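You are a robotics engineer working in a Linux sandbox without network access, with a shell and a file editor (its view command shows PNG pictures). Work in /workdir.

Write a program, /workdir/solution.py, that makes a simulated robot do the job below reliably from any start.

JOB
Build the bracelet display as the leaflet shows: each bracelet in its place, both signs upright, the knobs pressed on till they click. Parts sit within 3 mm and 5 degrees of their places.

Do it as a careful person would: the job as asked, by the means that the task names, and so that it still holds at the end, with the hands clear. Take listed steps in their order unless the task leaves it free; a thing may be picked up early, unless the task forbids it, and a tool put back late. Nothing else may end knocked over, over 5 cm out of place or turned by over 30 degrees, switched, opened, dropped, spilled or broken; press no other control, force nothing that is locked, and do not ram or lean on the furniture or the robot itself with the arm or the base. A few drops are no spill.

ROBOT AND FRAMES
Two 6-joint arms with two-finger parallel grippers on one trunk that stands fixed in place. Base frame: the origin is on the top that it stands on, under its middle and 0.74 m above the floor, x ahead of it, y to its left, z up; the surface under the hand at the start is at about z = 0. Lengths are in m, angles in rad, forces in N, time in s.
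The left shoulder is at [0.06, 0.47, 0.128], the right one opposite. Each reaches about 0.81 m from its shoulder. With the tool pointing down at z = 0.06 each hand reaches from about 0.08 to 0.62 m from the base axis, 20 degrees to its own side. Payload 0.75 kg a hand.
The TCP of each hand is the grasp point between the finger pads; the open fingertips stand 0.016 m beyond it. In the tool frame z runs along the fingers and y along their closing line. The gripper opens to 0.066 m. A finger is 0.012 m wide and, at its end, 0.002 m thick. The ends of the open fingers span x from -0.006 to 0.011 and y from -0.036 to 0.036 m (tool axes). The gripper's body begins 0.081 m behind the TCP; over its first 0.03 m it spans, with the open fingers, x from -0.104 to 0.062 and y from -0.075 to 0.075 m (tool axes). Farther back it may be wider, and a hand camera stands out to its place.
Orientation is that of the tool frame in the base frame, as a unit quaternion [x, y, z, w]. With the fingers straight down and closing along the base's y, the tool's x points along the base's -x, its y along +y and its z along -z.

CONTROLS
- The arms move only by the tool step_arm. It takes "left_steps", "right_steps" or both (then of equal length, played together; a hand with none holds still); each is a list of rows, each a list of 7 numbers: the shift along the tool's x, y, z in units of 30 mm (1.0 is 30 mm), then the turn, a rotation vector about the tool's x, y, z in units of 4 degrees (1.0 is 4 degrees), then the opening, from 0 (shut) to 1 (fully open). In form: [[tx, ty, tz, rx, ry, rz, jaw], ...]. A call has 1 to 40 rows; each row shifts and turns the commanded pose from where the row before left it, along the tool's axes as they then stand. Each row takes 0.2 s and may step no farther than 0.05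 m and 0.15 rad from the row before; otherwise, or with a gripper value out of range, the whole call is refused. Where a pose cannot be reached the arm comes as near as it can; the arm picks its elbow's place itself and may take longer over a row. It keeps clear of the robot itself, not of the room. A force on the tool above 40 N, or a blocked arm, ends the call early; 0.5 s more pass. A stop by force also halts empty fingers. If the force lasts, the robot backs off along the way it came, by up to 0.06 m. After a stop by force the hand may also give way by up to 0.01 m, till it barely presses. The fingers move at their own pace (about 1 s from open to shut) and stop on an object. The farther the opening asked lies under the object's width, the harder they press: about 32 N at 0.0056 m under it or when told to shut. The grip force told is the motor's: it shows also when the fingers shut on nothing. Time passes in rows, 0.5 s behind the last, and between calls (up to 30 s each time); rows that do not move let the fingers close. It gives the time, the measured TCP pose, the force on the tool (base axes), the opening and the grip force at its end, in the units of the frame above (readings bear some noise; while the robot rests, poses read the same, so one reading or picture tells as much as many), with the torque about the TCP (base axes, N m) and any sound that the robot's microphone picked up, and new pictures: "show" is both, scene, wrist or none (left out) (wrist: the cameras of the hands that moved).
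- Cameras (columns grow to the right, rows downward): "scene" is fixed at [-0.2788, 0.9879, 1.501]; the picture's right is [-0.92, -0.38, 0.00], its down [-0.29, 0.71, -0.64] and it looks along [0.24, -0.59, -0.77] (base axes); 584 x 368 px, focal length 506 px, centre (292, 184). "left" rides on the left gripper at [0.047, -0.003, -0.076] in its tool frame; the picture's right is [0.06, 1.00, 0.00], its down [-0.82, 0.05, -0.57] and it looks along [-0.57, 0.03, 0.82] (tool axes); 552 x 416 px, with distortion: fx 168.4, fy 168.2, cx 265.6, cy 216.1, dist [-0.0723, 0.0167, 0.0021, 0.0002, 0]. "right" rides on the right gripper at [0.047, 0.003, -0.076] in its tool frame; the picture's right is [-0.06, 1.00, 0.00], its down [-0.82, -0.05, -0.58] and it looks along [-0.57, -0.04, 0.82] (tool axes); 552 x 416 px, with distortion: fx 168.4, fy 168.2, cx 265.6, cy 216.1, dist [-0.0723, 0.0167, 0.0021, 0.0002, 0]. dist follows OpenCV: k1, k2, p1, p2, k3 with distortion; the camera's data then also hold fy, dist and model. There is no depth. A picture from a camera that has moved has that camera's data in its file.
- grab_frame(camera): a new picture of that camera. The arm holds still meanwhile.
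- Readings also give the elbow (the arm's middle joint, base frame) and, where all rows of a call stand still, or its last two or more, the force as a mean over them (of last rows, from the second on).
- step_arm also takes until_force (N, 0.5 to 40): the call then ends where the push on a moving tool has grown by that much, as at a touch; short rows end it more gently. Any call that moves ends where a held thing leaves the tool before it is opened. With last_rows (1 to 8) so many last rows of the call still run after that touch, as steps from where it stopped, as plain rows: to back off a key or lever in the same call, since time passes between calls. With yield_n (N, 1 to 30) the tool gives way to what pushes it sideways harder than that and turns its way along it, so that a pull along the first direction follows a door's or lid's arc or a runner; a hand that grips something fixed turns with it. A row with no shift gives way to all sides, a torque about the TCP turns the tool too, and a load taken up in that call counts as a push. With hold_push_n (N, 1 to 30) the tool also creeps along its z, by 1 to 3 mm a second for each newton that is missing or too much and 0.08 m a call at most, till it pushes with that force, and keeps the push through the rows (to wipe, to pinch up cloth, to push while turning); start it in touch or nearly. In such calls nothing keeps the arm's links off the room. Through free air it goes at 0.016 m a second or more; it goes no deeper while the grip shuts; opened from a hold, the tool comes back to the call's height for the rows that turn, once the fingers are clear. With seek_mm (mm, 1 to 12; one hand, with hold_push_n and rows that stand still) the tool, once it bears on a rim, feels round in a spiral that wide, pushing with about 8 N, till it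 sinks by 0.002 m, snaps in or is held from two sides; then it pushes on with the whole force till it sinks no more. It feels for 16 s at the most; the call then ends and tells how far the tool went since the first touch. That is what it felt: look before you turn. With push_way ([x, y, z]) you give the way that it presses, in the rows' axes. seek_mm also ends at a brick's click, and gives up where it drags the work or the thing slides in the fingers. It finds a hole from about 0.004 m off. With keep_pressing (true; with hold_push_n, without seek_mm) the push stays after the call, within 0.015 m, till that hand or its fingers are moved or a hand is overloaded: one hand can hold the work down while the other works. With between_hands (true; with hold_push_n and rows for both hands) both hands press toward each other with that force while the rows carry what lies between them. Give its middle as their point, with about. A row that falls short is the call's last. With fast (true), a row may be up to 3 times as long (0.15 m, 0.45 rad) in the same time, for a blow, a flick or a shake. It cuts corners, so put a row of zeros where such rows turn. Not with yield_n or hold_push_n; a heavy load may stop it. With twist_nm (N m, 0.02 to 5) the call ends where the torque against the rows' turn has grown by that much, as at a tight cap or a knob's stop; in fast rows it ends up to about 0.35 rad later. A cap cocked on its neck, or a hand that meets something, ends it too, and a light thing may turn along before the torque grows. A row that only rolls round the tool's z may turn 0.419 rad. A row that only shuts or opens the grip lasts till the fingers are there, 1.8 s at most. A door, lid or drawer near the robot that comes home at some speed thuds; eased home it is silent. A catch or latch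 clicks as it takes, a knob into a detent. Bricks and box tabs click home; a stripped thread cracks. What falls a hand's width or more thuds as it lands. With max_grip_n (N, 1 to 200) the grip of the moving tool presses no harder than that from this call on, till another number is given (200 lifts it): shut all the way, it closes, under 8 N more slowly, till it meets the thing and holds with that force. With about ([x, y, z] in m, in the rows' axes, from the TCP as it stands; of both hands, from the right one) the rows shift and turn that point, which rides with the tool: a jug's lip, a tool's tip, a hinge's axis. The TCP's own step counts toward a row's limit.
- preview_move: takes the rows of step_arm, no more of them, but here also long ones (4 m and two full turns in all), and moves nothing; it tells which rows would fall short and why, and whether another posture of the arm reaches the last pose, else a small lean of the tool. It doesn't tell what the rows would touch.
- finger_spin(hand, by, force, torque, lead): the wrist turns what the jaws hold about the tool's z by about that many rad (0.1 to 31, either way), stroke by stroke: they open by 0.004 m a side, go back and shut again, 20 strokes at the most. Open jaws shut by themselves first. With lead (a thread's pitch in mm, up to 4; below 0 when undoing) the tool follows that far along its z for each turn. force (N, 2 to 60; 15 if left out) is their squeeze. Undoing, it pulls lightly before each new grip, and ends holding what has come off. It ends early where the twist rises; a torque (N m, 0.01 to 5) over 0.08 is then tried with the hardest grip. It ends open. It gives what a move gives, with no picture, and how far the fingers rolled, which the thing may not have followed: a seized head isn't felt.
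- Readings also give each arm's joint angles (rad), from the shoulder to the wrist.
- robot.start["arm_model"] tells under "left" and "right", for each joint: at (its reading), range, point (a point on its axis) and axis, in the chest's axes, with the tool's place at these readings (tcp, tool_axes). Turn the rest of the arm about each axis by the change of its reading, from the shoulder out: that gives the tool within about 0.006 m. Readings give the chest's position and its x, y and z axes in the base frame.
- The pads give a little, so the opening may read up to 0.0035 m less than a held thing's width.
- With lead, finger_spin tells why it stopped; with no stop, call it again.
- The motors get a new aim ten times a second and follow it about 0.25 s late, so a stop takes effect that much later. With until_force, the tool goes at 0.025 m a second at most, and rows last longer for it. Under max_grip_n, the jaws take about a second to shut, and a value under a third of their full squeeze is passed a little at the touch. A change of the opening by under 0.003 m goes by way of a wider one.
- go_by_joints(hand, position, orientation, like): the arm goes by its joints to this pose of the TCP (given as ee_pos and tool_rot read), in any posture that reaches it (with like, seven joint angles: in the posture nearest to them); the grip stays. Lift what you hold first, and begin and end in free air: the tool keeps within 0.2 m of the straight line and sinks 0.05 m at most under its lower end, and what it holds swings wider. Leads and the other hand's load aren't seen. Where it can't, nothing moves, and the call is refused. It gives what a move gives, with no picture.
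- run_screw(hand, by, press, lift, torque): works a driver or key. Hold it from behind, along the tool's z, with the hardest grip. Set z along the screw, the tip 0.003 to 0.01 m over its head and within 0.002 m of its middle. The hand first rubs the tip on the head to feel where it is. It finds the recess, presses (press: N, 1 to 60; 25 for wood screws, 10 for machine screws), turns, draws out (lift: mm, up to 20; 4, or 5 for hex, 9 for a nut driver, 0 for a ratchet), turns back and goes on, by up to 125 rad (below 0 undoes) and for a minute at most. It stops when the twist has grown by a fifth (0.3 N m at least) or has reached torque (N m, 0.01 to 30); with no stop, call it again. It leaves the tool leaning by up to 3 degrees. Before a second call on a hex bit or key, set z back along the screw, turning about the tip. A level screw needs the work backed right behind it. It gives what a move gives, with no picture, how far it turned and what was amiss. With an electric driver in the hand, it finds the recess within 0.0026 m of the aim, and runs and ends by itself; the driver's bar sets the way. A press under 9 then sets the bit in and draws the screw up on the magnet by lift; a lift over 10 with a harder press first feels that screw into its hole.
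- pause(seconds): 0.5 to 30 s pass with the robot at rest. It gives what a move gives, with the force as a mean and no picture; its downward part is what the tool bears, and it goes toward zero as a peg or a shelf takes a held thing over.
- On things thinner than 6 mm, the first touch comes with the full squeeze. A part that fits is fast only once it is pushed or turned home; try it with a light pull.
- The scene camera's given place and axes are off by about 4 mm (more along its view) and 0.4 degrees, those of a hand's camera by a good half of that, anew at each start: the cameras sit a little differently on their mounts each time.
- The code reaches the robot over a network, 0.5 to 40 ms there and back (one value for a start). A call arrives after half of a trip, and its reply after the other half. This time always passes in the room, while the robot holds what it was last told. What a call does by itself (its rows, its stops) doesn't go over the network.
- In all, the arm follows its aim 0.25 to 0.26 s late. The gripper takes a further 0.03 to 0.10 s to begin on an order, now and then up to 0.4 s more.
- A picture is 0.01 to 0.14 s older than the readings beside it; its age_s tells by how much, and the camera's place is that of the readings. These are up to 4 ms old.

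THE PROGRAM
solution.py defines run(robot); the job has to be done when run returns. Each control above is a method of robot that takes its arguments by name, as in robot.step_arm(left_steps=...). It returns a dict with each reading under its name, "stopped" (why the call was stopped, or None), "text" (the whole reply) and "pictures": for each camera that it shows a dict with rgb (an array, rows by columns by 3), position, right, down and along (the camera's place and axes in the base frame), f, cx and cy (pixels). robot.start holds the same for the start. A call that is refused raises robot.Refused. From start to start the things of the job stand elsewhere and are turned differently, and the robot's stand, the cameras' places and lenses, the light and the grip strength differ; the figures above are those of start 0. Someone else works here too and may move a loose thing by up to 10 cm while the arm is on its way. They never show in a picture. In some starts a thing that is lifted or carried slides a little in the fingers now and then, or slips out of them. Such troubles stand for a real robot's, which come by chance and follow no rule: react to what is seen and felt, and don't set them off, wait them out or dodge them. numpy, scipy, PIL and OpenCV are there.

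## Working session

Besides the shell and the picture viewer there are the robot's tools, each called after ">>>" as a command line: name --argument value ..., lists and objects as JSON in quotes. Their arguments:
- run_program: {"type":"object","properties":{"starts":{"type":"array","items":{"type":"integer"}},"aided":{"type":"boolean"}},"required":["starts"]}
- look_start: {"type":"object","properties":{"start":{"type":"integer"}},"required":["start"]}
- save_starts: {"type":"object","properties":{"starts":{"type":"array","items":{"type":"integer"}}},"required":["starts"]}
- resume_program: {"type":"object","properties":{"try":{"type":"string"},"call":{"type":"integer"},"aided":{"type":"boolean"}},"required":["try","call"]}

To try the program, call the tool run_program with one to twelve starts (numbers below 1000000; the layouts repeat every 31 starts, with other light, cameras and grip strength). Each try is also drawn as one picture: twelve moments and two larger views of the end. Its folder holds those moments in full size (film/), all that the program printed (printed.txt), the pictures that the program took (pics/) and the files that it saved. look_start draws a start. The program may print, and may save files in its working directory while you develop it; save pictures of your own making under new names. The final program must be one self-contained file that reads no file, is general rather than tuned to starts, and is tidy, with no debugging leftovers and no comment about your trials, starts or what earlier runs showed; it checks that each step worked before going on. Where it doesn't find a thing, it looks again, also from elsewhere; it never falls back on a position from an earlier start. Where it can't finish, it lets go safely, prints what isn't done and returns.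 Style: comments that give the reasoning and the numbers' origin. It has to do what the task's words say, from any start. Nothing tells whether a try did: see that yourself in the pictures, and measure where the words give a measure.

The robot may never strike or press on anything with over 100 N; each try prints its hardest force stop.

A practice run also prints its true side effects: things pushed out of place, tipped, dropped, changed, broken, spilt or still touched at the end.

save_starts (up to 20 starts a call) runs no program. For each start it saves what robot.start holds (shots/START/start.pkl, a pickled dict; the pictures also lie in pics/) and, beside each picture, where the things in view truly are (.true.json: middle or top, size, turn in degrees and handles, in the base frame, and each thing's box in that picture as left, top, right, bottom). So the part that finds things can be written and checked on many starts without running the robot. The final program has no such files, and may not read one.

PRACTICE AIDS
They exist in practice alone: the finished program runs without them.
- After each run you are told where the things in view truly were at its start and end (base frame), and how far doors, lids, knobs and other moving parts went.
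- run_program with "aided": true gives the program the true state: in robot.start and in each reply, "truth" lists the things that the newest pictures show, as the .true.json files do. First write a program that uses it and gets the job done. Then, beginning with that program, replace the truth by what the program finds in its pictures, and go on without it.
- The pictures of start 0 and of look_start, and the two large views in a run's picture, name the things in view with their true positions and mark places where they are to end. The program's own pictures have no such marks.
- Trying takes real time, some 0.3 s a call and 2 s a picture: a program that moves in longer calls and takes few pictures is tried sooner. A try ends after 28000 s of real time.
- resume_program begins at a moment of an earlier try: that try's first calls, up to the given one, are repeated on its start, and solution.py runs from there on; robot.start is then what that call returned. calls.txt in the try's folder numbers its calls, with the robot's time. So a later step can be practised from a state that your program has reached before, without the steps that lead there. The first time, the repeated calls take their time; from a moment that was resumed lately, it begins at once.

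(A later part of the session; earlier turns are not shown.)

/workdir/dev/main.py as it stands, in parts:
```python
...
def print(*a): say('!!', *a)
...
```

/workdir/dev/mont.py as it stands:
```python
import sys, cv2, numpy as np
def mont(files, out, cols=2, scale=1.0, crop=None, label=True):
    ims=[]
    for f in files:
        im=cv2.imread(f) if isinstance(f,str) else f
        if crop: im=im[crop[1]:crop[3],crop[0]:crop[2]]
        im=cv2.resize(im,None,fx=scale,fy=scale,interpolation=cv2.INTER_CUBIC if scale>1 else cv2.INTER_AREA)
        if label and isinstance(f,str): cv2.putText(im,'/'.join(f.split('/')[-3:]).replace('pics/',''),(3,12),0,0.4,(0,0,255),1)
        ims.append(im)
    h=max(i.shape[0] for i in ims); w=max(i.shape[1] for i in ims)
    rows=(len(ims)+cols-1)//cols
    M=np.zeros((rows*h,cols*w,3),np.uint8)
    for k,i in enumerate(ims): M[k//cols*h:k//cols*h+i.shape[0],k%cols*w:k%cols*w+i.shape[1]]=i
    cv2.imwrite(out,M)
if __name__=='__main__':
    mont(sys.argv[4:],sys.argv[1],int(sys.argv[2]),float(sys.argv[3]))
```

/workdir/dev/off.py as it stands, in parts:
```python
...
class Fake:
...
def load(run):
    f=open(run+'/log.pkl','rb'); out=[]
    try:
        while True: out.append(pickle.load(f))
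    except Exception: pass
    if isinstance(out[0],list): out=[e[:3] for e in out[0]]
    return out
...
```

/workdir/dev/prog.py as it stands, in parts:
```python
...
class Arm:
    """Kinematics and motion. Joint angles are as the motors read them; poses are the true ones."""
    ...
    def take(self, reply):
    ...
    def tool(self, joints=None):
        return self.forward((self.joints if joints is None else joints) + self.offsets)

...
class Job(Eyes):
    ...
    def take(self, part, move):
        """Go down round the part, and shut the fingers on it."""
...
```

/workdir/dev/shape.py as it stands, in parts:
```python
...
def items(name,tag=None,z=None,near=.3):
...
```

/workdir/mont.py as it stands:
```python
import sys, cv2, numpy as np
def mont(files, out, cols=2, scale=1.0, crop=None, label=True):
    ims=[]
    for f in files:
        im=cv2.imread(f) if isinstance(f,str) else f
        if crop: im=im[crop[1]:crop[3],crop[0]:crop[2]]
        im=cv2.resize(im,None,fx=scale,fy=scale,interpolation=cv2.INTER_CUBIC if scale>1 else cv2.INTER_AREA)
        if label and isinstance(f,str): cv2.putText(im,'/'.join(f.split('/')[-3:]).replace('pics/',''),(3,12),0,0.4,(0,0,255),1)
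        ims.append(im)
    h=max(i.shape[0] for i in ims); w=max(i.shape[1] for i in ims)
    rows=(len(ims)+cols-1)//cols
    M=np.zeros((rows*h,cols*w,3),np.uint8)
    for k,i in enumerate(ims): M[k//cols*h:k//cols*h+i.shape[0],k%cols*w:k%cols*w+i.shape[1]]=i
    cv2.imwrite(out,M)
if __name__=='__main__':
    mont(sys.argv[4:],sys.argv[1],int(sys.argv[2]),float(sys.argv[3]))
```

>>> run_program --starts '[160,161,162,163,164,165,166,167,168,169,170,171]'

```text
start 160: the program ran to its end; ended at 802 s after 697 calls; force stops 0; side effects: none; picture: runs/041_start160/film.png
truly, at the start (base frame, m): display base middle [0.299, -0.08, 0.022], turned -92.0 degrees; display roll middle [0.491, 0.248, 0.049], turned 133.0 degrees; display roll middle [0.416, -0.114, 0.049], turned 60.0 degrees; purple bracelet middle [0.031, -0.245, 0.009], turned 112.0 degrees; teal bracelet middle [0.161, -0.195, 0.009], turned -133.0 degrees; pink bracelet middle [0.349, -0.329, 0.009], turned -142.0 degrees; yellow bracelet middle [0.386, 0.15, 0.009], turned 24.0 degrees; white bracelet middle [0.137, 0.075, 0.009], turned 112.0 degrees; grey bracelet middle [0.382, -0.463, 0.009], turned -118.0 degrees; top bar middle [0.111, 0.211, 0.01], turned 41.0 degrees; header sign middle [0.233, -0.345, 0.035], turned -99.0 degrees; price sign middle [0.174, -0.335, 0.03], turned -99.0 degrees; brass knob middle [0.081, -0.01, 0.011], turned -74.0 degrees; brass knob middle [0.409, -0.045, 0.011], turned 46.0 degrees; bar rest middle [0.16, -0.08, 0.006], turned -90.0 degrees; leaflet middle [0.58, -0.066, 0.133], turned -92.0 degrees
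truly, at the end (base frame, m): display base middle [0.299, -0.08, 0.022], turned -92.0 degrees; display roll middle [0.316, -0.019, 0.071], turned 52.0 degrees; display roll middle [0.31, -0.143, 0.071], turned 60.0 degrees; purple bracelet middle [0.314, -0.022, 0.031], turned -157.0 degrees; teal bracelet middle [0.308, -0.141, 0.031], turned 153.0 degrees; pink bracelet middle [0.313, -0.019, 0.049], turned 177.0 degrees; yellow bracelet middle [0.308, -0.143, 0.049], turned 177.0 degrees; white bracelet middle [0.313, -0.019, 0.067], turned 151.0 degrees; grey bracelet middle [0.309, -0.143, 0.067], turned -157.0 degrees; top bar middle [0.312, -0.081, 0.11], turned -93.0 degrees; header sign middle [0.312, -0.082, 0.135], turned 87.0 degrees; price sign middle [0.255, -0.079, 0.042], turned 87.0 degrees; brass knob middle [0.316, -0.019, 0.121], turned -150.0 degrees; brass knob middle [0.31, -0.143, 0.121], turned 38.0 degrees; cord hook middle [0.34, 0.475, 0.029], turned -90.0 degrees; cord hook middle [0.34, 0.425, 0.029], turned -90.0 degrees
yellow bracelet: it isn't where it was
The display is built.

start 161: the program ran to its end; ended at 797 s after 655 calls; force stops 0; side effects: none; picture: runs/041_start161/film.png
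truly, at the start (base frame, m): display base middle [0.385, -0.048, 0.022], turned -125.0 degrees; display roll middle [0.492, 0.243, 0.049], turned 49.0 degrees; display roll middle [0.412, -0.464, 0.049], turned -138.0 degrees; purple bracelet middle [0.054, -0.173, 0.009], turned 36.0 degrees; teal bracelet middle [0.104, 0.254, 0.009], turned -94.0 degrees; pink bracelet middle [0.464, -0.29, 0.009], turned -7.0 degrees; yellow bracelet middle [0.331, 0.159, 0.009], turned -12.0 degrees; white bracelet middle [0.228, 0.163, 0.009], turned 92.0 degrees; grey bracelet middle [0.289, -0.264, 0.009], turned 105.0 degrees; top bar middle [0.105, 0.075, 0.01], turned -98.0 degrees; header sign middle [0.203, -0.357, 0.035], turned -82.0 degrees; price sign middle [0.143, -0.365, 0.03], turned -82.0 degrees; brass knob middle [0.449, 0.143, 0.011], turned 46.0 degrees; brass knob middle [0.133, -0.047, 0.011], turned 96.0 degrees; hand crank middle [0.404, 0.32, 0.031], turned -180.0 degrees; cord hook middle [0.39, 0.375, 0.029], turned -90.0 degrees
truly, at the end (base frame, m): display base middle [0.385, -0.048, 0.022], turned -125.0 degrees; display roll middle [0.432, -0.006, 0.071], turned 13.0 degrees; display roll middle [0.36, -0.107, 0.071], turned -176.0 degrees; purple bracelet middle [0.428, -0.005, 0.031], turned 169.0 degrees; teal bracelet middle [0.359, -0.103, 0.031], turned 120.0 degrees; pink bracelet middle [0.429, -0.003, 0.049], turned 145.0 degrees; yellow bracelet middle [0.358, -0.105, 0.049], turned 145.0 degrees; white bracelet middle [0.431, -0.003, 0.067], turned 119.0 degrees; grey bracelet middle [0.357, -0.106, 0.067], turned 170.0 degrees; top bar middle [0.396, -0.057, 0.11], turned -126.0 degrees; header sign middle [0.396, -0.057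, 0.135], turned 54.0 degrees; price sign middle [0.349, -0.023, 0.042], turned 55.0 degrees; brass knob middle [0.432, -0.006, 0.121], turned 55.0 degrees; brass knob middle [0.36, -0.107, 0.121], turned 60.0 degrees; cover plate middle [0.26, 0.397, 0.013], turned -90.0 degrees; cord hook middle [0.39, 0.425, 0.029], turned -90.0 degrees
The display is built.

start 162: the program ran to its end; ended at 779 s after 659 calls; force stops 0; side effects: none; picture: runs/041_start162/film.png
truly, at the start (base frame, m): display base middle [0.406, -0.085, 0.022], turned -107.0 degrees; display roll middle [0.496, 0.262, 0.049], turned -56.0 degrees; display roll middle [0.274, -0.476, 0.049], turned 51.0 degrees; purple bracelet middle [0.247, -0.192, 0.009], turned 24.0 degrees; teal bracelet middle [0.202, 0.159, 0.009], turned 90.0 degrees; pink bracelet middle [0.446, -0.402, 0.009], turned -76.0 degrees; yellow bracelet middle [0.435, 0.162, 0.009], turned -9.0 degrees; white bracelet middle [0.322, 0.149, 0.009], turned 44.0 degrees; grey bracelet middle [0.418, -0.302, 0.009], turned 162.0 degrees; top bar middle [0.187, -0.008, 0.016], turned -3.0 degrees; header sign middle [0.241, -0.363, 0.035], turned -95.0 degrees; price sign middle [0.181, -0.358, 0.03], turned -95.0 degrees; brass knob middle [0.483, 0.083, 0.011], turned 172.0 degrees; brass knob middle [0.126, 0.164, 0.011], turned 38.0 degrees; hand crank middle [0.404, 0.32, 0.031], turned -180.0 degrees; bar rest middle [0.199, -0.074, 0.006], turned -105.0 degrees
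truly, at the end (base frame, m): display base middle [0.406, -0.085, 0.022], turned -107.0 degrees; display roll middle [0.438, -0.03, 0.071], turned -41.0 degrees; display roll middle [0.401, -0.148, 0.071], turned 26.0 degrees; purple bracelet middle [0.436, -0.03, 0.031], turned -172.0 degrees; teal bracelet middle [0.398, -0.145, 0.031], turned 138.0 degrees; pink bracelet middle [0.436, -0.028, 0.049], turned 163.0 degrees; yellow bracelet middle [0.399, -0.147, 0.049], turned 162.0 degrees; white bracelet middle [0.437, -0.027, 0.067], turned 139.0 degrees; grey bracelet middle [0.398, -0.148, 0.067], turned -172.0 degrees; top bar middle [0.419, -0.088, 0.11], turned 73.0 degrees; header sign middle [0.419, -0.088, 0.135], turned 73.0 degrees; price sign middle [0.364, -0.073, 0.042], turned 73.0 degrees; brass knob middle [0.401, -0.148, 0.121], turned -25.0 degrees; brass knob middle [0.438, -0.03, 0.121], turned 18.0 degrees; cover plate middle [0.26, 0.397, 0.013], turned -90.0 degrees; sign holder middle [0.214, -0.359, 0.01], turned -95.0 degrees
purple bracelet: it isn't where it was
The display is built.

start 163: the program ran to its end; ended at 762 s after 656 calls; force stops 0; side effects: none; picture: runs/041_start163/film.png
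truly, at the start (base frame, m): display base middle [0.402, -0.116, 0.022], turned -112.0 degrees; display roll middle [0.357, 0.2, 0.049], turned -88.0 degrees; display roll middle [0.04, -0.311, 0.049], turned -103.0 degrees; purple bracelet middle [0.111, -0.165, 0.009], turned 67.0 degrees; teal bracelet middle [0.108, 0.062, 0.009], turned -84.0 degrees; pink bracelet middle [0.548, -0.337, 0.009], turned 33.0 degrees; yellow bracelet middle [0.338, 0.095, 0.009], turned -166.0 degrees; white bracelet middle [0.231, 0.087, 0.009], turned 56.0 degrees; grey bracelet middle [0.329, -0.362, 0.009], turned 162.0 degrees; top bar middle [0.181, -0.056, 0.017], turned -174.0 degrees; header sign middle [0.211, -0.289, 0.035], turned -89.0 degrees; price sign middle [0.151, -0.29, 0.03], turned -89.0 degrees; brass knob middle [0.387, 0.273, 0.011], turned 82.0 degrees; brass knob middle [0.127, 0.134, 0.011], turned 70.0 degrees; bar rest middle [0.21, -0.08, 0.006], turned -90.0 degrees; hand crank middle [0.404, 0.32, 0.031], turned -180.0 degrees
truly, at the end (base frame, m): display base middle [0.402, -0.116, 0.022], turned -112.0 degrees; display roll middle [0.439, -0.063, 0.071], turned -63.0 degrees; display roll middle [0.392, -0.179, 0.071], turned -10.0 degrees; purple bracelet middle [0.435, -0.063, 0.031], turned -178.0 degrees; teal bracelet middle [0.391, -0.177, 0.031], turned 134.0 degrees; pink bracelet middle [0.435, -0.063, 0.049], turned 158.0 degrees; yellow bracelet middle [0.391, -0.178, 0.049], turned 158.0 degrees; white bracelet middle [0.437, -0.062, 0.067], turned 139.0 degrees; grey bracelet middle [0.391, -0.178, 0.067], turned -176.0 degrees; top bar middle [0.416, -0.121, 0.11], turned -112.0 degrees; header sign middle [0.416,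 -0.121, 0.135], turned 68.0 degrees; price sign middle [0.361, -0.099, 0.042], turned 68.0 degrees; brass knob middle [0.439, -0.063, 0.121], turned -79.0 degrees; brass knob middle [0.392, -0.179, 0.121], turned 53.0 degrees; cover plate middle [0.26, 0.397, 0.013], turned -90.0 degrees; cord hook middle [0.39, 0.475, 0.029], turned -90.0 degrees
The display is built.

start 164: the program ran to its end; ended at 841 s after 733 calls; force stops 0; side effects: none; picture: runs/041_start164/film.png
truly, at the start (base frame, m): display base middle [0.354, -0.078, 0.022], turned -90.0 degrees; display roll middle [0.469, -0.035, 0.049], turned -99.0 degrees; display roll middle [0.354, -0.29, 0.049], turned -13.0 degrees; purple bracelet middle [0.064, -0.234, 0.009], turned 154.0 degrees; teal bracelet middle [0.156, 0.083, 0.009], turned -148.0 degrees; pink bracelet middle [0.473, -0.182, 0.009], turned -88.0 degrees; yellow bracelet middle [0.02, 0.143, 0.009], turned 149.0 degrees; white bracelet middle [0.299, 0.179, 0.009], turned -116.0 degrees; grey bracelet middle [0.193, -0.447, 0.009], turned 105.0 degrees; top bar middle [0.185, -0.119, 0.017], turned 158.0 degrees; header sign middle [0.262, -0.264, 0.035], turned -101.0 degrees; price sign middle [0.203, -0.253, 0.03], turned -101.0 degrees; brass knob middle [0.426, 0.123, 0.011], turned -74.0 degrees; brass knob middle [0.414, 0.243, 0.011], turned -84.0 degrees; sign holder middle [0.232, -0.258, 0.01], turned -101.0 degrees; bar rest middle [0.226, -0.103, 0.006], turned -87.0 degrees
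truly, at the end (base frame, m): display base middle [0.354, -0.077, 0.022], turned -90.0 degrees; display roll middle [0.368, -0.015, 0.071], turned -87.0 degrees; display roll middle [0.368, -0.139, 0.071], turned -11.0 degrees; purple bracelet middle [0.366, -0.016, 0.031], turned -155.0 degrees; teal bracelet middle [0.366, -0.138, 0.031], turned 155.0 degrees; pink bracelet middle [0.364, -0.015, 0.049], turned -179.0 degrees; yellow bracelet middle [0.366, -0.14, 0.049], turned -180.0 degrees; white bracelet middle [0.364, -0.015, 0.067], turned 155.0 degrees; grey bracelet middle [0.366, -0.141, 0.067], turned -155.0 degrees; top bar middle [0.369, -0.077, 0.11], turned 90.0 degrees; header sign middle [0.369, -0.077, 0.135], turned 90.0 degrees; price sign middle [0.31, -0.077, 0.042], turned 90.0 degrees; brass knob middle [0.368, -0.139, 0.121], turned -152.0 degrees; brass knob middle [0.368, -0.015, 0.121], turned 130.0 degrees; cover plate middle [0.26, 0.397, 0.013], turned -90.0 degrees; cord hook middle [0.39, 0.475, 0.029], turned -90.0 degrees
top bar: it isn't where it was
The display is built.

start 165: the program ran to its end; ended at 814 s after 708 calls; force stops 0; side effects: none; picture: runs/041_start165/film.png
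truly, at the start (base frame, m): display base middle [0.393, -0.067, 0.022], turned 1.0 degrees; display roll middle [0.467, 0.248, 0.049], turned -164.0 degrees; display roll middle [0.446, -0.357, 0.049], turned -96.0 degrees; purple bracelet middle [0.088, -0.33, 0.009], turned 113.0 degrees; teal bracelet middle [0.203, 0.084, 0.009], turned -43.0 degrees; pink bracelet middle [0.376, -0.207, 0.009], turned -46.0 degrees; yellow bracelet middle [0.467, 0.096, 0.009], turned -96.0 degrees; white bracelet middle [0.357, 0.101, 0.009], turned -128.0 degrees; grey bracelet middle [0.364, -0.341, 0.009], turned -66.0 degrees; top bar middle [0.161, -0.102, 0.01], turned -91.0 degrees; header sign middle [0.268, -0.303, 0.035], turned -93.0 degrees; price sign middle [0.208, -0.3, 0.03], turned -93.0 degrees; brass knob middle [0.137, 0.257, 0.011], turned -119.0 degrees; brass knob middle [0.256, 0.179, 0.011], turned 55.0 degrees; sign holder middle [0.238, -0.301, 0.01], turned -93.0 degrees; bar rest middle [0.21, -0.08, 0.006], turned -90.0 degrees
truly, at the end (base frame, m): display base middle [0.393, -0.067, 0.022], turned 1.0 degrees; display roll middle [0.455, -0.052, 0.071], turned 92.0 degrees; display roll middle [0.331, -0.055, 0.071], turned 0.0 degrees; purple bracelet middle [0.333, -0.057, 0.031], turned -64.0 degrees; teal bracelet middle [0.454, -0.054, 0.031], turned -112.0 degrees; pink bracelet middle [0.332, -0.057, 0.049], turned -89.0 degrees; yellow bracelet middle [0.455, -0.055, 0.049], turned -88.0 degrees; white bracelet middle [0.33, -0.057, 0.067], turned -113.0 degrees; grey bracelet middle [0.456, -0.054, 0.067], turned -62.0 degrees; top bar middle [0.393, -0.053, 0.11], turned 1.0 degrees; header sign middle [0.392, -0.053,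 0.135], turned -179.0 degrees; price sign middle [0.393, -0.112, 0.042], turned -179.0 degrees; brass knob middle [0.455, -0.052, 0.121], turned 64.0 degrees; brass knob middle [0.331, -0.055, 0.121], turned 150.0 degrees; cover plate middle [0.26, 0.397, 0.013], turned -90.0 degrees; cord hook middle [0.39, 0.425, 0.029], turned -90.0 degrees
The display is built.

start 166: the program ran to its end; ended at 707 s after 603 calls; force stops 0; side effects: none; picture: runs/041_start166/film.png
truly, at the start (base frame, m): display base middle [0.36, -0.13, 0.022], turned -90.0 degrees; display roll middle [0.464, -0.138, 0.049], turned -11.0 degrees; display roll middle [0.329, -0.32, 0.049], turned -158.0 degrees; purple bracelet middle [0.14, -0.248, 0.009], turned 109.0 degrees; teal bracelet middle [0.385, 0.147, 0.009], turned 125.0 degrees; pink bracelet middle [0.403, -0.319, 0.009], turned 93.0 degrees; yellow bracelet middle [0.257, 0.059, 0.009], turned 34.0 degrees; white bracelet middle [0.081, -0.131, 0.009], turned -169.0 degrees; grey bracelet middle [0.393, -0.462, 0.009], turned 151.0 degrees; top bar middle [0.21, -0.13, 0.022], turned -90.0 degrees; header sign middle [0.244, -0.402, 0.035], turned -100.0 degrees; price sign middle [0.185, -0.392, 0.03], turned -100.0 degrees; brass knob middle [0.461, 0.006, 0.011], turned -18.0 degrees; brass knob middle [0.268, -0.051, 0.011], turned 6.0 degrees; hand crank middle [0.404, 0.27, 0.031], turned -180.0 degrees; bar rest middle [0.21, -0.13, 0.006], turned -90.0 degrees
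truly, at the end (base frame, m): display base middle [0.355, -0.131, 0.022], turned -89.0 degrees; display roll middle [0.368, -0.068, 0.071], turned -16.0 degrees; display roll middle [0.371, -0.192, 0.071], turned -164.0 degrees; purple bracelet middle [0.367, -0.068, 0.031], turned -153.0 degrees; teal bracelet middle [0.369, -0.19, 0.031], turned 155.0 degrees; pink bracelet middle [0.366, -0.067, 0.049], turned -178.0 degrees; yellow bracelet middle [0.368, -0.191, 0.049], turned 180.0 degrees; white bracelet middle [0.367, -0.065, 0.067], turned 159.0 degrees; grey bracelet middle [0.368, -0.193, 0.067], turned -151.0 degrees; top bar middle [0.323, -0.118, 0.039], turned -89.0 degrees; header sign middle [0.244, -0.402, 0.035], turned -100.0 degrees; price sign middle [0.185, -0.392, 0.03], turned -100.0 degrees; brass knob middle [0.461, 0.006, 0.011], turned -18.0 degrees; brass knob middle [0.268, -0.051, 0.011], turned 6.0 degrees; sign holder middle [0.215, -0.397, 0.01], turned -100.0 degrees; cord hook middle [0.39, 0.425, 0.029], turned -90.0 degrees
top bar: stopped in row 9 (right hand): the held thing left the tool; the commanded pose is now the measured one
top bar: no grasp is in reach and clear
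top bar: no grasp is in reach and clear
top bar: it isn't where it was
top bar: no grasp is in reach and clear
top bar: no grasp is in reach and clear
top bar: no grasp is in reach and clear
top bar: no grasp is in reach and clear
top bar: no grasp is in reach and clear
top bar: no grasp is in reach and clear
top bar: it isn't in the fingers
top bar: no grasp is in reach and clear
top bar: no grasp is in reach and clear
top bar: it isn't where it was
top bar: no grasp is in reach and clear
top bar: no grasp is in reach and clear
top bar: it isn't where it was
Giving up: the top bar won't go into its place.
Not done: top bar, brass knob, brass knob, price sign, header sign

start 167: the program ran to its end; ended at 841 s after 703 calls; force stops 0; side effects: none; picture: runs/041_start167/film.png
truly, at the start (base frame, m): display base middle [0.378, -0.14, 0.022], turned -175.0 degrees; display roll middle [0.073, -0.117, 0.049], turned -176.0 degrees; display roll middle [0.197, -0.459, 0.049], turned 99.0 degrees; purple bracelet middle [0.096, -0.336, 0.009], turned -167.0 degrees; teal bracelet middle [0.261, 0.015, 0.009], turned -107.0 degrees; pink bracelet middle [0.373, -0.289, 0.009], turned -48.0 degrees; yellow bracelet middle [0.448, 0.002, 0.009], turned 70.0 degrees; white bracelet middle [0.512, 0.114, 0.009], turned 97.0 degrees; grey bracelet middle [0.378, -0.48, 0.009], turned -19.0 degrees; top bar middle [0.12, 0.081, 0.01], turned -12.0 degrees; header sign middle [0.261, -0.359, 0.035], turned -96.0 degrees; price sign middle [0.201, -0.353, 0.03], turned -96.0 degrees; brass knob middle [0.336, 0.071, 0.011], turned 74.0 degrees; brass knob middle [0.334, 0.005, 0.011], turned -162.0 degrees; hand crank middle [0.404, 0.22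, 0.031], turned -180.0 degrees; bar rest middle [0.21, -0.18, 0.006], turned -90.0 degrees
truly, at the end (base frame, m): display base middle [0.378, -0.14, 0.022], turned -176.0 degrees; display roll middle [0.317, -0.159, 0.071], turned 13.0 degrees; purple bracelet middle [0.44, -0.148, 0.031], turned 119.0 degrees; teal bracelet middle [0.318, -0.156, 0.031], turned 70.0 degrees; pink bracelet middle [0.441, -0.147, 0.049], turned 94.0 degrees; yellow bracelet middle [0.317, -0.156, 0.049], turned 95.0 degrees; white bracelet middle [0.442, -0.147, 0.067], turned 70.0 degrees; grey bracelet middle [0.316, -0.158, 0.067], turned 120.0 degrees; top bar middle [0.38, -0.153, 0.11], turned -176.0 degrees; header sign middle [0.38, -0.153, 0.135], turned 4.0 degrees; price sign middle [0.374, -0.097, 0.042], turned 4.0 degrees; brass knob middle [0.441, -0.149, 0.121], turned 48.0 degrees; brass knob middle [0.317, -0.159, 0.121], turned 143.0 degrees; sign holder middle [0.23, -0.356, 0.01], turned -96.0 degrees; twister base middle [0.315, 0.54, 0.029], turned -90.0 degrees; cord hook middle [0.39, 0.375, 0.029], turned -90.0 degrees
The display is built.

start 168: the program ran to its end; ended at 740 s after 640 calls; force stops 0; side effects: none; picture: runs/041_start168/film.png
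truly, at the start (base frame, m): display base middle [0.376, -0.083, 0.022], turned -90.0 degrees; display roll middle [0.156, 0.245, 0.049], turned 173.0 degrees; display roll middle [0.451, -0.396, 0.049], turned 126.0 degrees; purple bracelet middle [0.061, -0.249, 0.009], turned 1.0 degrees; teal bracelet middle [0.138, 0.058, 0.009], turned -118.0 degrees; pink bracelet middle [0.449, -0.267, 0.009], turned 178.0 degrees; yellow bracelet middle [0.427, 0.12, 0.009], turned -4.0 degrees; white bracelet middle [0.312, 0.115, 0.009], turned 26.0 degrees; grey bracelet middle [0.325, -0.267, 0.009], turned 31.0 degrees; top bar middle [0.121, -0.108, 0.01], turned -120.0 degrees; header sign middle [0.259, -0.375, 0.035], turned -70.0 degrees; price sign middle [0.203, -0.396, 0.03], turned -70.0 degrees; brass knob middle [0.427, 0.254, 0.011], turned 4.0 degrees; brass knob middle [0.276, 0.217, 0.011], turned -139.0 degrees; hand crank middle [0.404, 0.32, 0.031], turned -180.0 degrees; bar rest middle [0.188, -0.153, 0.006], turned -61.0 degrees
truly, at the end (base frame, m): display base middle [0.376, -0.083, 0.022], turned -90.0 degrees; display roll middle [0.39, -0.02, 0.071], turned -157.0 degrees; display roll middle [0.389, -0.144, 0.071], turned 117.0 degrees; purple bracelet middle [0.388, -0.021, 0.031], turned -156.0 degrees; teal bracelet middle [0.388, -0.142, 0.031], turned 154.0 degrees; pink bracelet middle [0.388, -0.02, 0.049], turned -180.0 degrees; yellow bracelet middle [0.388, -0.144, 0.049], turned -180.0 degrees; white bracelet middle [0.388, -0.02, 0.067], turned 156.0 degrees; grey bracelet middle [0.387, -0.145, 0.067], turned -155.0 degrees; top bar middle [0.389, -0.082, 0.11], turned 90.0 degrees; header sign middle [0.389, -0.081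, 0.135], turned 90.0 degrees; price sign middle [0.331, -0.082, 0.042], turned 90.0 degrees; brass knob middle [0.39, -0.02, 0.121], turned -142.0 degrees; brass knob middle [0.389, -0.144, 0.121], turned 149.0 degrees; sign holder middle [0.23, -0.386, 0.01], turned -69.0 degrees; cover plate middle [0.26, 0.397, 0.013], turned -90.0 degrees
yellow bracelet: it isn't where it was
The display is built.

start 169: the program ran to its end; ended at 918 s after 801 calls; force stops 0; side effects: none; picture: runs/041_start169/film.png
truly, at the start (base frame, m): display base middle [0.336, -0.084, 0.022], turned -94.0 degrees; display roll middle [0.466, 0.105, 0.049], turned 95.0 degrees; display roll middle [0.46, -0.048, 0.049], turned 171.0 degrees; purple bracelet middle [0.104, -0.207, 0.009], turned -97.0 degrees; teal bracelet middle [0.205, 0.019, 0.009], turned 26.0 degrees; pink bracelet middle [0.445, -0.265, 0.009], turned 121.0 degrees; yellow bracelet middle [0.36, 0.17, 0.009], turned 177.0 degrees; white bracelet middle [0.576, 0.2, 0.009], turned -44.0 degrees; grey bracelet middle [0.409, -0.435, 0.009], turned -159.0 degrees; top bar middle [0.195, -0.147, 0.022], turned -91.0 degrees; header sign middle [0.34, -0.313, 0.035], turned -114.0 degrees; price sign middle [0.285, -0.288, 0.03], turned -114.0 degrees; brass knob middle [0.124, -0.037, 0.011], turned 134.0 degrees; brass knob middle [0.405, 0.092, 0.011], turned 158.0 degrees; sign holder middle [0.312, -0.3, 0.01], turned -114.0 degrees; bar rest middle [0.195, -0.147, 0.006], turned -91.0 degrees
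truly, at the end (base frame, m): display base middle [0.336, -0.084, 0.022], turned -94.0 degrees; display roll middle [0.354, -0.023, 0.071], turned 84.0 degrees; display roll middle [0.346, -0.146, 0.071], turned 168.0 degrees; purple bracelet middle [0.351, -0.025, 0.031], turned -159.0 degrees; teal bracelet middle [0.344, -0.146, 0.031], turned 150.0 degrees; pink bracelet middle [0.351, -0.023, 0.049], turned 176.0 degrees; yellow bracelet middle [0.344, -0.145, 0.049], turned 176.0 degrees; white bracelet middle [0.351, -0.021, 0.067], turned 151.0 degrees; grey bracelet middle [0.342, -0.147, 0.067], turned -158.0 degrees; top bar middle [0.349, -0.084, 0.11], turned 86.0 degrees; header sign middle [0.349, -0.085, 0.135], turned 86.0 degrees; price sign middle [0.292, -0.081, 0.042], turned 86.0 degrees; brass knob middle [0.346, -0.146, 0.121], turned 31.0 degrees; brass knob middle [0.354, -0.023, 0.121], turned 155.0 degrees; cover plate middle [0.26, 0.397, 0.013], turned -90.0 degrees; cord hook middle [0.39, 0.475, 0.029], turned -90.0 degrees
top bar: it isn't in the fingers
brass knob: it isn't where it was
The display is built.

start 170: the program ran to its end; ended at 837 s after 732 calls; force stops 0; side effects: none; picture: runs/041_start170/film.png
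truly, at the start (base frame, m): display base middle [0.336, -0.08, 0.022], turned -86.0 degrees; display roll middle [0.09, 0.094, 0.049], turned 143.0 degrees; display roll middle [0.481, -0.104, 0.049], turned -152.0 degrees; purple bracelet middle [0.203, -0.253, 0.009], turned 48.0 degrees; teal bracelet middle [0.131, 0.278, 0.009], turned 113.0 degrees; pink bracelet middle [0.475, -0.2, 0.009], turned 101.0 degrees; yellow bracelet middle [0.295, 0.193, 0.009], turned 27.0 degrees; white bracelet middle [0.478, 0.184, 0.009], turned 169.0 degrees; grey bracelet middle [0.354, -0.341, 0.009], turned 101.0 degrees; top bar middle [0.172, 0.007, 0.022], turned 100.0 degrees; header sign middle [0.241, -0.365, 0.035], turned -84.0 degrees; price sign middle [0.181, -0.371, 0.03], turned -84.0 degrees; brass knob middle [0.38, 0.196, 0.011], turned -83.0 degrees; brass knob middle [0.44, 0.012, 0.011], turned -142.0 degrees; bar rest middle [0.196, -0.024, 0.006], turned -77.0 degrees; hand crank middle [0.404, 0.32, 0.031], turned -180.0 degrees
truly, at the end (base frame, m): display base middle [0.337, -0.08, 0.022], turned -86.0 degrees; display roll middle [0.347, -0.017, 0.071], turned 140.0 degrees; display roll middle [0.355, -0.141, 0.071], turned -154.0 degrees; purple bracelet middle [0.345, -0.019, 0.031], turned -152.0 degrees; teal bracelet middle [0.351, -0.14, 0.031], turned 159.0 degrees; pink bracelet middle [0.344, -0.016, 0.049], turned -177.0 degrees; yellow bracelet middle [0.351, -0.141, 0.049], turned -177.0 degrees; white bracelet middle [0.344, -0.016, 0.067], turned 159.0 degrees; grey bracelet middle [0.352, -0.142, 0.067], turned -151.0 degrees; top bar middle [0.35, -0.079, 0.11], turned -86.0 degrees; header sign middle [0.35, -0.078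, 0.135], turned 94.0 degrees; price sign middle [0.293, -0.083, 0.042], turned 94.0 degrees; brass knob middle [0.347, -0.017, 0.121], turned -34.0 degrees; brass knob middle [0.355, -0.141, 0.121], turned -139.0 degrees; cover plate middle [0.26, 0.397, 0.013], turned -90.0 degrees; sign holder middle [0.212, -0.367, 0.01], turned -84.0 degrees
The display is built.

start 171: the program ran to its end; ended at 830 s after 704 calls; force stops 0; side effects: none; picture: runs/041_start171/film.png
truly, at the start (base frame, m): display base middle [0.344, -0.094, 0.022], turned -90.0 degrees; display roll middle [0.39, 0.181, 0.049], turned -175.0 degrees; display roll middle [0.476, -0.055, 0.049], turned 32.0 degrees; purple bracelet middle [0.14, -0.284, 0.009], turned 3.0 degrees; teal bracelet middle [0.383, 0.096, 0.009], turned 154.0 degrees; pink bracelet middle [0.406, -0.342, 0.009], turned 10.0 degrees; yellow bracelet middle [0.551, 0.213, 0.009], turned 167.0 degrees; white bracelet middle [0.207, 0.229, 0.009], turned -133.0 degrees; grey bracelet middle [0.086, -0.121, 0.009], turned -1.0 degrees; top bar middle [0.185, 0.066, 0.01], turned -148.0 degrees; header sign middle [0.292, -0.363, 0.035], turned -79.0 degrees; price sign middle [0.233, -0.374, 0.03], turned -79.0 degrees; brass knob middle [0.328, 0.175, 0.011], turned -153.0 degrees; brass knob middle [0.467, 0.044, 0.011], turned -77.0 degrees; bar rest middle [0.21, -0.08, 0.006], turned -90.0 degrees; hand crank middle [0.404, 0.32, 0.031], turned -180.0 degrees
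truly, at the end (base frame, m): display base middle [0.344, -0.094, 0.022], turned -90.0 degrees; display roll middle [0.358, -0.032, 0.071], turned -169.0 degrees; display roll middle [0.358, -0.156, 0.071], turned 19.0 degrees; purple bracelet middle [0.357, -0.035, 0.031], turned -155.0 degrees; teal bracelet middle [0.355, -0.155, 0.031], turned 155.0 degrees; pink bracelet middle [0.355, -0.033, 0.049], turned 179.0 degrees; yellow bracelet middle [0.356, -0.157, 0.049], turned 180.0 degrees; white bracelet middle [0.354, -0.031, 0.067], turned 155.0 degrees; grey bracelet middle [0.356, -0.158, 0.067], turned -154.0 degrees; top bar middle [0.357, -0.094, 0.11], turned -90.0 degrees; header sign middle [0.358, -0.095, 0.135], turned 90.0 degrees; price sign middle [0.3, -0.095, 0.042], turned 90.0 degrees; brass knob middle [0.358, -0.032, 0.121], turned -139.0 degrees; brass knob middle [0.358, -0.156, 0.121], turned 118.0 degrees; cover plate middle [0.26, 0.397, 0.013], turned -90.0 degrees; sign holder middle [0.263, -0.368, 0.01], turned -79.0 degrees
brass knob: it isn't where it was
The display is built.
```

```bash
cd /workdir; cp solution.py tmp/solution_041.py; cp -r src src_v10; python3 dev/judge.py <<'E'
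160|299 -80 -92|316 -19 310 -143|314 -22 -157 308 -141 153 313 -19 177 308 -143 177 313 -19 151 309 -143 -157|312 -81|312 -82 135 87|255 -79 42 87
161|385 -48 -125|432 -6 360 -107|428 -5 169 359 -103 120 429 -3 145 358 -105 145 431 -3 119 357 -106 170|396 -57|396 -57 135 54|349 -23 42 55
162|406 -85 -107|438 -30 401 -148|436 -30 -172 398 -145 138 436 -28 163 399 -147 162 437 -27 139 398 -148 -172|419 -88|419 -88 135 73|364 -73 42 73
163|402 -116 -112|439 -63 392 -179|435 -63 -178 391 -177 134 435 -63 158 391 -178 158 437 -62 139 391 -178 -176|416 -121|416 -121 135 68|361 -99 42 68
164|354 -77 -90|368 -15 368 -139|366 -16 -155 366 -138 155 364 -15 -179 366 -140 -180 364 -15 155 366 -141 -155|369 -77|369 -77 135 90|310 -77 42 90
165|393 -67 1|455 -52 331 -55|333 -57 -64 454 -54 -112 332 -57 -89 455 -55 -88 330 -57 -113 456 -54 -62|393 -53|392 -53 135 -179|393 -112 42 -179
166|355 -131 -89|368 -68 371 -192|367 -68 -153 369 -190 155 366 -67 -178 368 -191 180 367 -65 159 368 -193 -151|323 -118|244 -402 35 -100|185 -392 30 -100
167|378 -140 -176|441 -149 317 -159|440 -148 119 318 -156 70 441 -147 94 317 -156 95 442 -147 70 316 -158 120|380 -153|380 -153 135 4|374 -97 42 4
168|376 -83 -90|390 -20 389 -144|388 -21 -156 388 -142 154 388 -20 -180 388 -144 -180 388 -20 156 387 -145 -155|389 -82|389 -81 135 90|331 -82 42 90
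169|336 -84 -94|354 -23 346 -146|351 -25 -159 344 -146 150 351 -23 176 344 -145 176 351 -21 151 342 -147 -158|349 -84|349 -85 135 86|292 -81 42 86
170|337 -80 -86|347 -17 355 -141|345 -19 -152 351 -140 159 344 -16 -177 351 -141 -177 344 -16 159 352 -142 -151|350 -79|350 -78 135 94|293 -83 42 94
171|344 -94 -90|358 -32 358 -156|357 -35 -155 355 -155 155 355 -33 179 356 -157 180 354 -31 155 356 -158 -154|357 -94|358 -95 135 90|300 -95 42 90
E
```

```text
160 ok   rings 2.4/0 0.4/0 0.6/-1 0.7/-1 1.7/-2 1.6/0 | rolls,bar,head,price 1.0/0 1.0/0 1.1/0 1.8/-1 0.7/-1
161 ok   rings 1.1/-1 1.3/0 1.1/0 0.2/0 0.4/-1 0.6/0 | rolls,bar,head,price 0.8/0 0.9/0 1.1/0 1.1/-1 0.7/0
162 ok   rings 1.3/0 1.5/0 1.5/0 0.8/-1 1.8/1 0.6/0 | rolls,bar,head,price 0.5/0 0.5/0 1.2/0 1.2/0 1.2/0
163 FAIL rings 0.8/-1 1.2/1 1.1/0 1.9/0 0.9/6 2.4/1 | rolls,bar,head,price 1.1/0 0.4/0 1.0/0 1.0/0 0.4/0
164 ok   rings 0.8/0 0.8/0 1.0/1 1.4/0 1.8/0 1.0/0 | rolls,bar,head,price 0.0/0 0.0/0 1.0/0 1.0/0 0.5/0
165 ok   rings 0.8/0 0.8/2 1.2/0 0.0/1 0.4/1 0.7/2 | rolls,bar,head,price 0.9/0 0.3/0 0.2/0 0.8/0 0.9/0
166 FAIL rings 2.4/1 1.6/-1 1.8/1 1.4/-1 3.0/3 0.8/3 | rolls,bar,head,price 0.8/0 1.2/0 47.7/0 315.0/-11 289.2/-11
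167 ok   rings 1.4/0 0.2/1 0.7/0 0.4/1 0.5/1 2.0/1 | rolls,bar,head,price 0.7/0 0.7/0 1.4/0 1.4/0 1.7/0
168 ok   rings 1.0/-1 1.7/-1 1.1/0 1.6/0 1.0/1 0.8/0 | rolls,bar,head,price 1.0/0 1.4/0 1.4/0 2.2/0 1.1/0
169 ok   rings 0.9/0 1.3/-1 0.2/0 1.7/0 0.8/0 1.2/1 | rolls,bar,head,price 0.3/0 0.9/0 1.4/0 1.0/0 0.4/0
170 ok   rings 1.0/-1 1.4/0 1.3/-1 1.2/-1 0.0/0 0.7/0 | rolls,bar,head,price 0.4/0 0.3/0 1.0/0 1.4/0 0.4/0
171 ok   rings 2.4/0 0.4/0 1.1/-1 1.4/0 1.3/0 1.0/1 | rolls,bar,head,price 0.0/0 0.0/0 1.0/0 1.0/0 1.1/0
```

View /workdir/runs/041_start166/film.png

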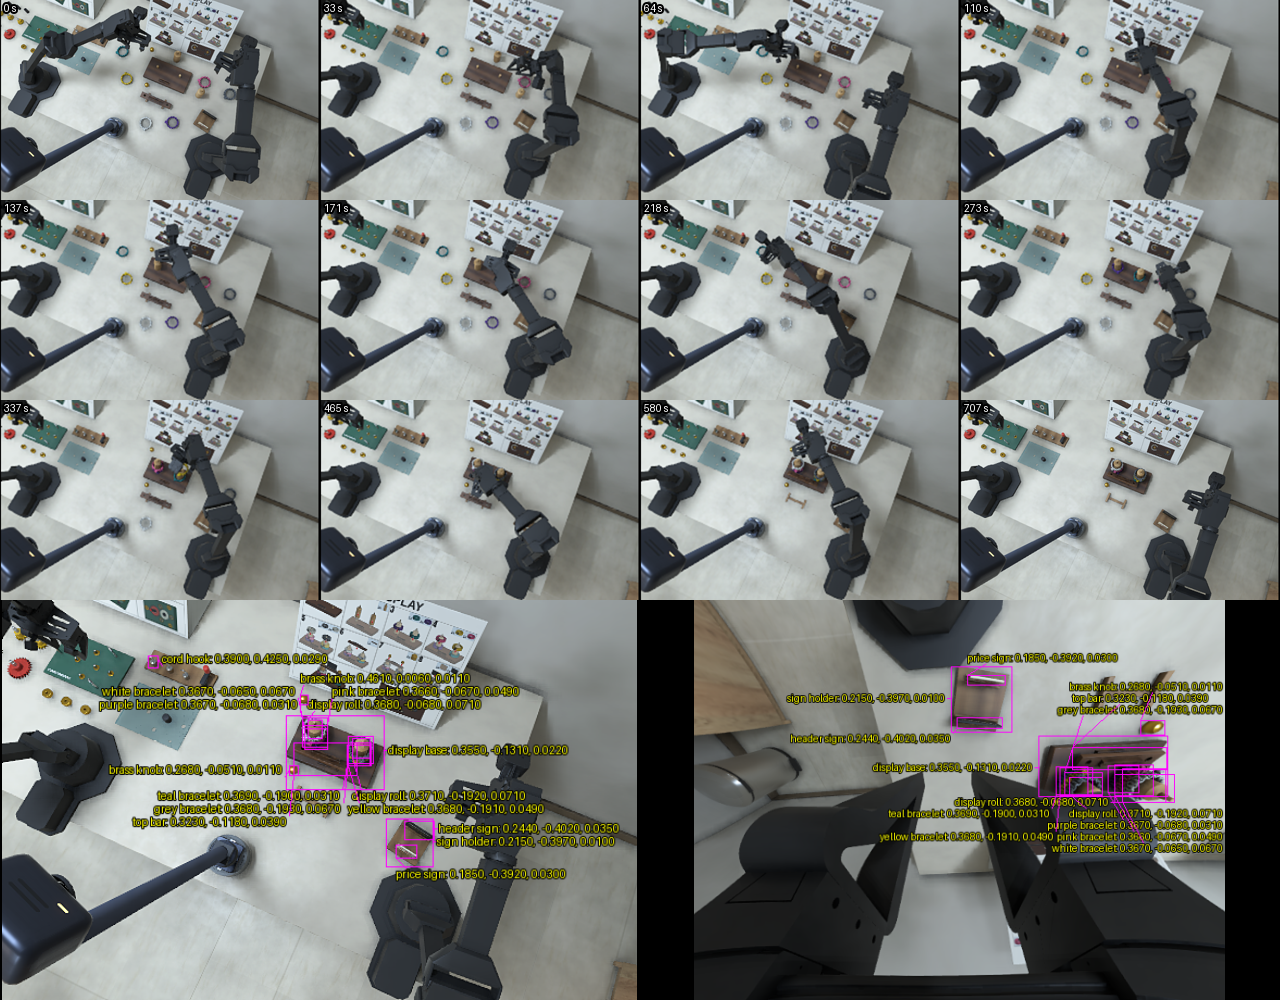

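```bash
cd /workdir/dev; cat > t103.py <<'E'
from off import *
import collections
# for each carry: slide of the part along gravity between in-hand pictures (truth), and slip-outs
out=collections.defaultdict(list); lost=[]
for run in sorted(glob.glob('../runs/02[6-9]_*')+glob.glob('../runs/03*')+glob.glob('../runs/040*')):
    try: log=load(run)
    except Exception: continue
    if not log: continue
    cur=None; last=None; tr=None
    for e in log:
        if e[0]=='refused': continue
        if e[0]=='note':
            n=e[2]
            if n.get('what')=='held' and tr:
                side=n['side']; p=np.array(last[side+'_ee_pos']); R=Rotation.from_quat(last[side+'_tool_rot']).as_matrix()
                ts=[x for x in tr if x['name']==n['thing']]
                if not ts: continue
                x=min(ts,key=lambda x:np.linalg.norm(np.array(x['centre'])-p))
                A=Arm(Fake(log[0][2]),side); A.offsets=n['offsets']; A.take(last); T=A.tool()
                z=(x['centre'][2]-T[2,3])*1e3
                if cur is None: cur=dict(name=n['thing'],z=[z],t=[last['t']],side=side,k=n['k'],tilt=[x['tilt']]); out[n['thing'].split()[-1]].append((run[8:],cur))
                else: cur['z'].append(z); cur['t'].append(last['t']); cur['tilt'].append(x['tilt'])
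            elif n.get('what') in('look','last'): cur=None
            continue
        r=e[2]; t=r.get('truth'); t=t['things'] if isinstance(t,dict) else t
        if e[0]=='grab_frame': tr=t
        else: last=r
pickle.dump(dict(out),open('../tmp/slides.pkl','wb'))
for k,v in out.items():
    d=np.array([np.min(np.array(c['z'])-c['z'][0]) for _,c in v if len(c['z'])>1])
    print(k,len(v),'single',sum(len(c['z'])==1 for _,c in v),'hist',dict(zip(*[a.tolist() for a in np.unique(np.clip(np.round(-d),0,30).astype(int),return_counts=True)])))
E
python3 t103.py; cd ..; grep -H "isn't in the fingers\|left the tool" runs/0[234]*/out.txt runs/035*/printed.txt runs/041*/printed.txt | cut -c6-110
```

```text
roll 108 single 4 hist {0: 64, 1: 31, 2: 5, 3: 1, 4: 1, 17: 1, 20: 1}
bracelet 168 single 0 hist {0: 110, 1: 33, 2: 11, 3: 5, 4: 1, 5: 5, 6: 1, 7: 1, 10: 1}
bar 50 single 0 hist {0: 19, 1: 21, 2: 3, 3: 2, 4: 2, 5: 2, 8: 1}
knob 105 single 2 hist {0: 32, 1: 60, 2: 8, 3: 1, 6: 1, 7: 1}
sign 269 single 155 hist {0: 99, 1: 12, 2: 1, 3: 1, 6: 1}
020_start0/out.txt:!!   and then: stopped in row 14 (right hand): the held thing left the tool; the comma
028_start64/out.txt:!! brass knob: stopped in row 8 (left hand): the held thing left the tool; the comman
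028_start98/out.txt:!! display roll: it isn't in the fingers
030_start20/out.txt:!! brass knob: stopped in row 8 (left hand): the held thing left the tool; the comman
030_start23/out.txt:!! top bar: it isn't in the fingers
031_start29/out.txt:!! display roll: stopped in row 8 (right hand): the held thing left the tool; the com
031_start29/out.txt:!! display roll: it isn't in the fingers
031_start30/out.txt:!! top bar: it isn't in the fingers
031_start33/out.txt:!! display roll: it isn't in the fingers
033_start33/out.txt:!! display roll: it isn't in the fingers
033_start61/out.txt:!! brass knob: it isn't in the fingers
033_start61/out.txt:!! brass knob: it isn't in the fingers
037_start11/out.txt:!! price sign: it isn't in the fingers
037_start11/out.txt:!! price sign: it isn't in the fingers
037_start15/out.txt:!! top bar: stopped in row 8 (right hand): the held thing left the tool; the commande
038_start27/out.txt:!! price sign: it isn't in the fingers
038_start27/out.txt:!! price sign: it isn't in the fingers
038_start27/out.txt:!! price sign: it isn't in the fingers
038_start27/out.txt:!! price sign: it isn't in the fingers
038_start27/out.txt:!! price sign: it isn't in the fingers
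039_start10/out.txt:!! top bar: it isn't in the fingers
039_start7/out.txt:!! top bar: it isn't in the fingers
039_start7/out.txt:!! top bar: it isn't in the fingers
039_start7/out.txt:!! top bar: it isn't in the fingers
040_start151/out.txt:!! display roll: it isn't in the fingers
040_start151/out.txt:!! display roll: it isn't in the fingers
035_start127/printed.txt:price sign: it isn't in the fingers
035_start130/printed.txt:top bar: stopped in row 5 (right hand): the held thing left the tool; the comman
035_start130/printed.txt:top bar: it isn't in the fingers
035_start136/printed.txt:top bar: it isn't in the fingers
035_start141/printed.txt:brass knob: stopped in row 6 (left hand): the held thing left the tool; the comm
035_start151/printed.txt:display roll: stopped in row 10 (left hand): the held thing left the tool; the c
041_start166/printed.txt:top bar: stopped in row 9 (right hand): the held thing left the tool; the comman
041_start166/printed.txt:top bar: it isn't in the fingers
041_start169/printed.txt:top bar: it isn't in the fingers
```

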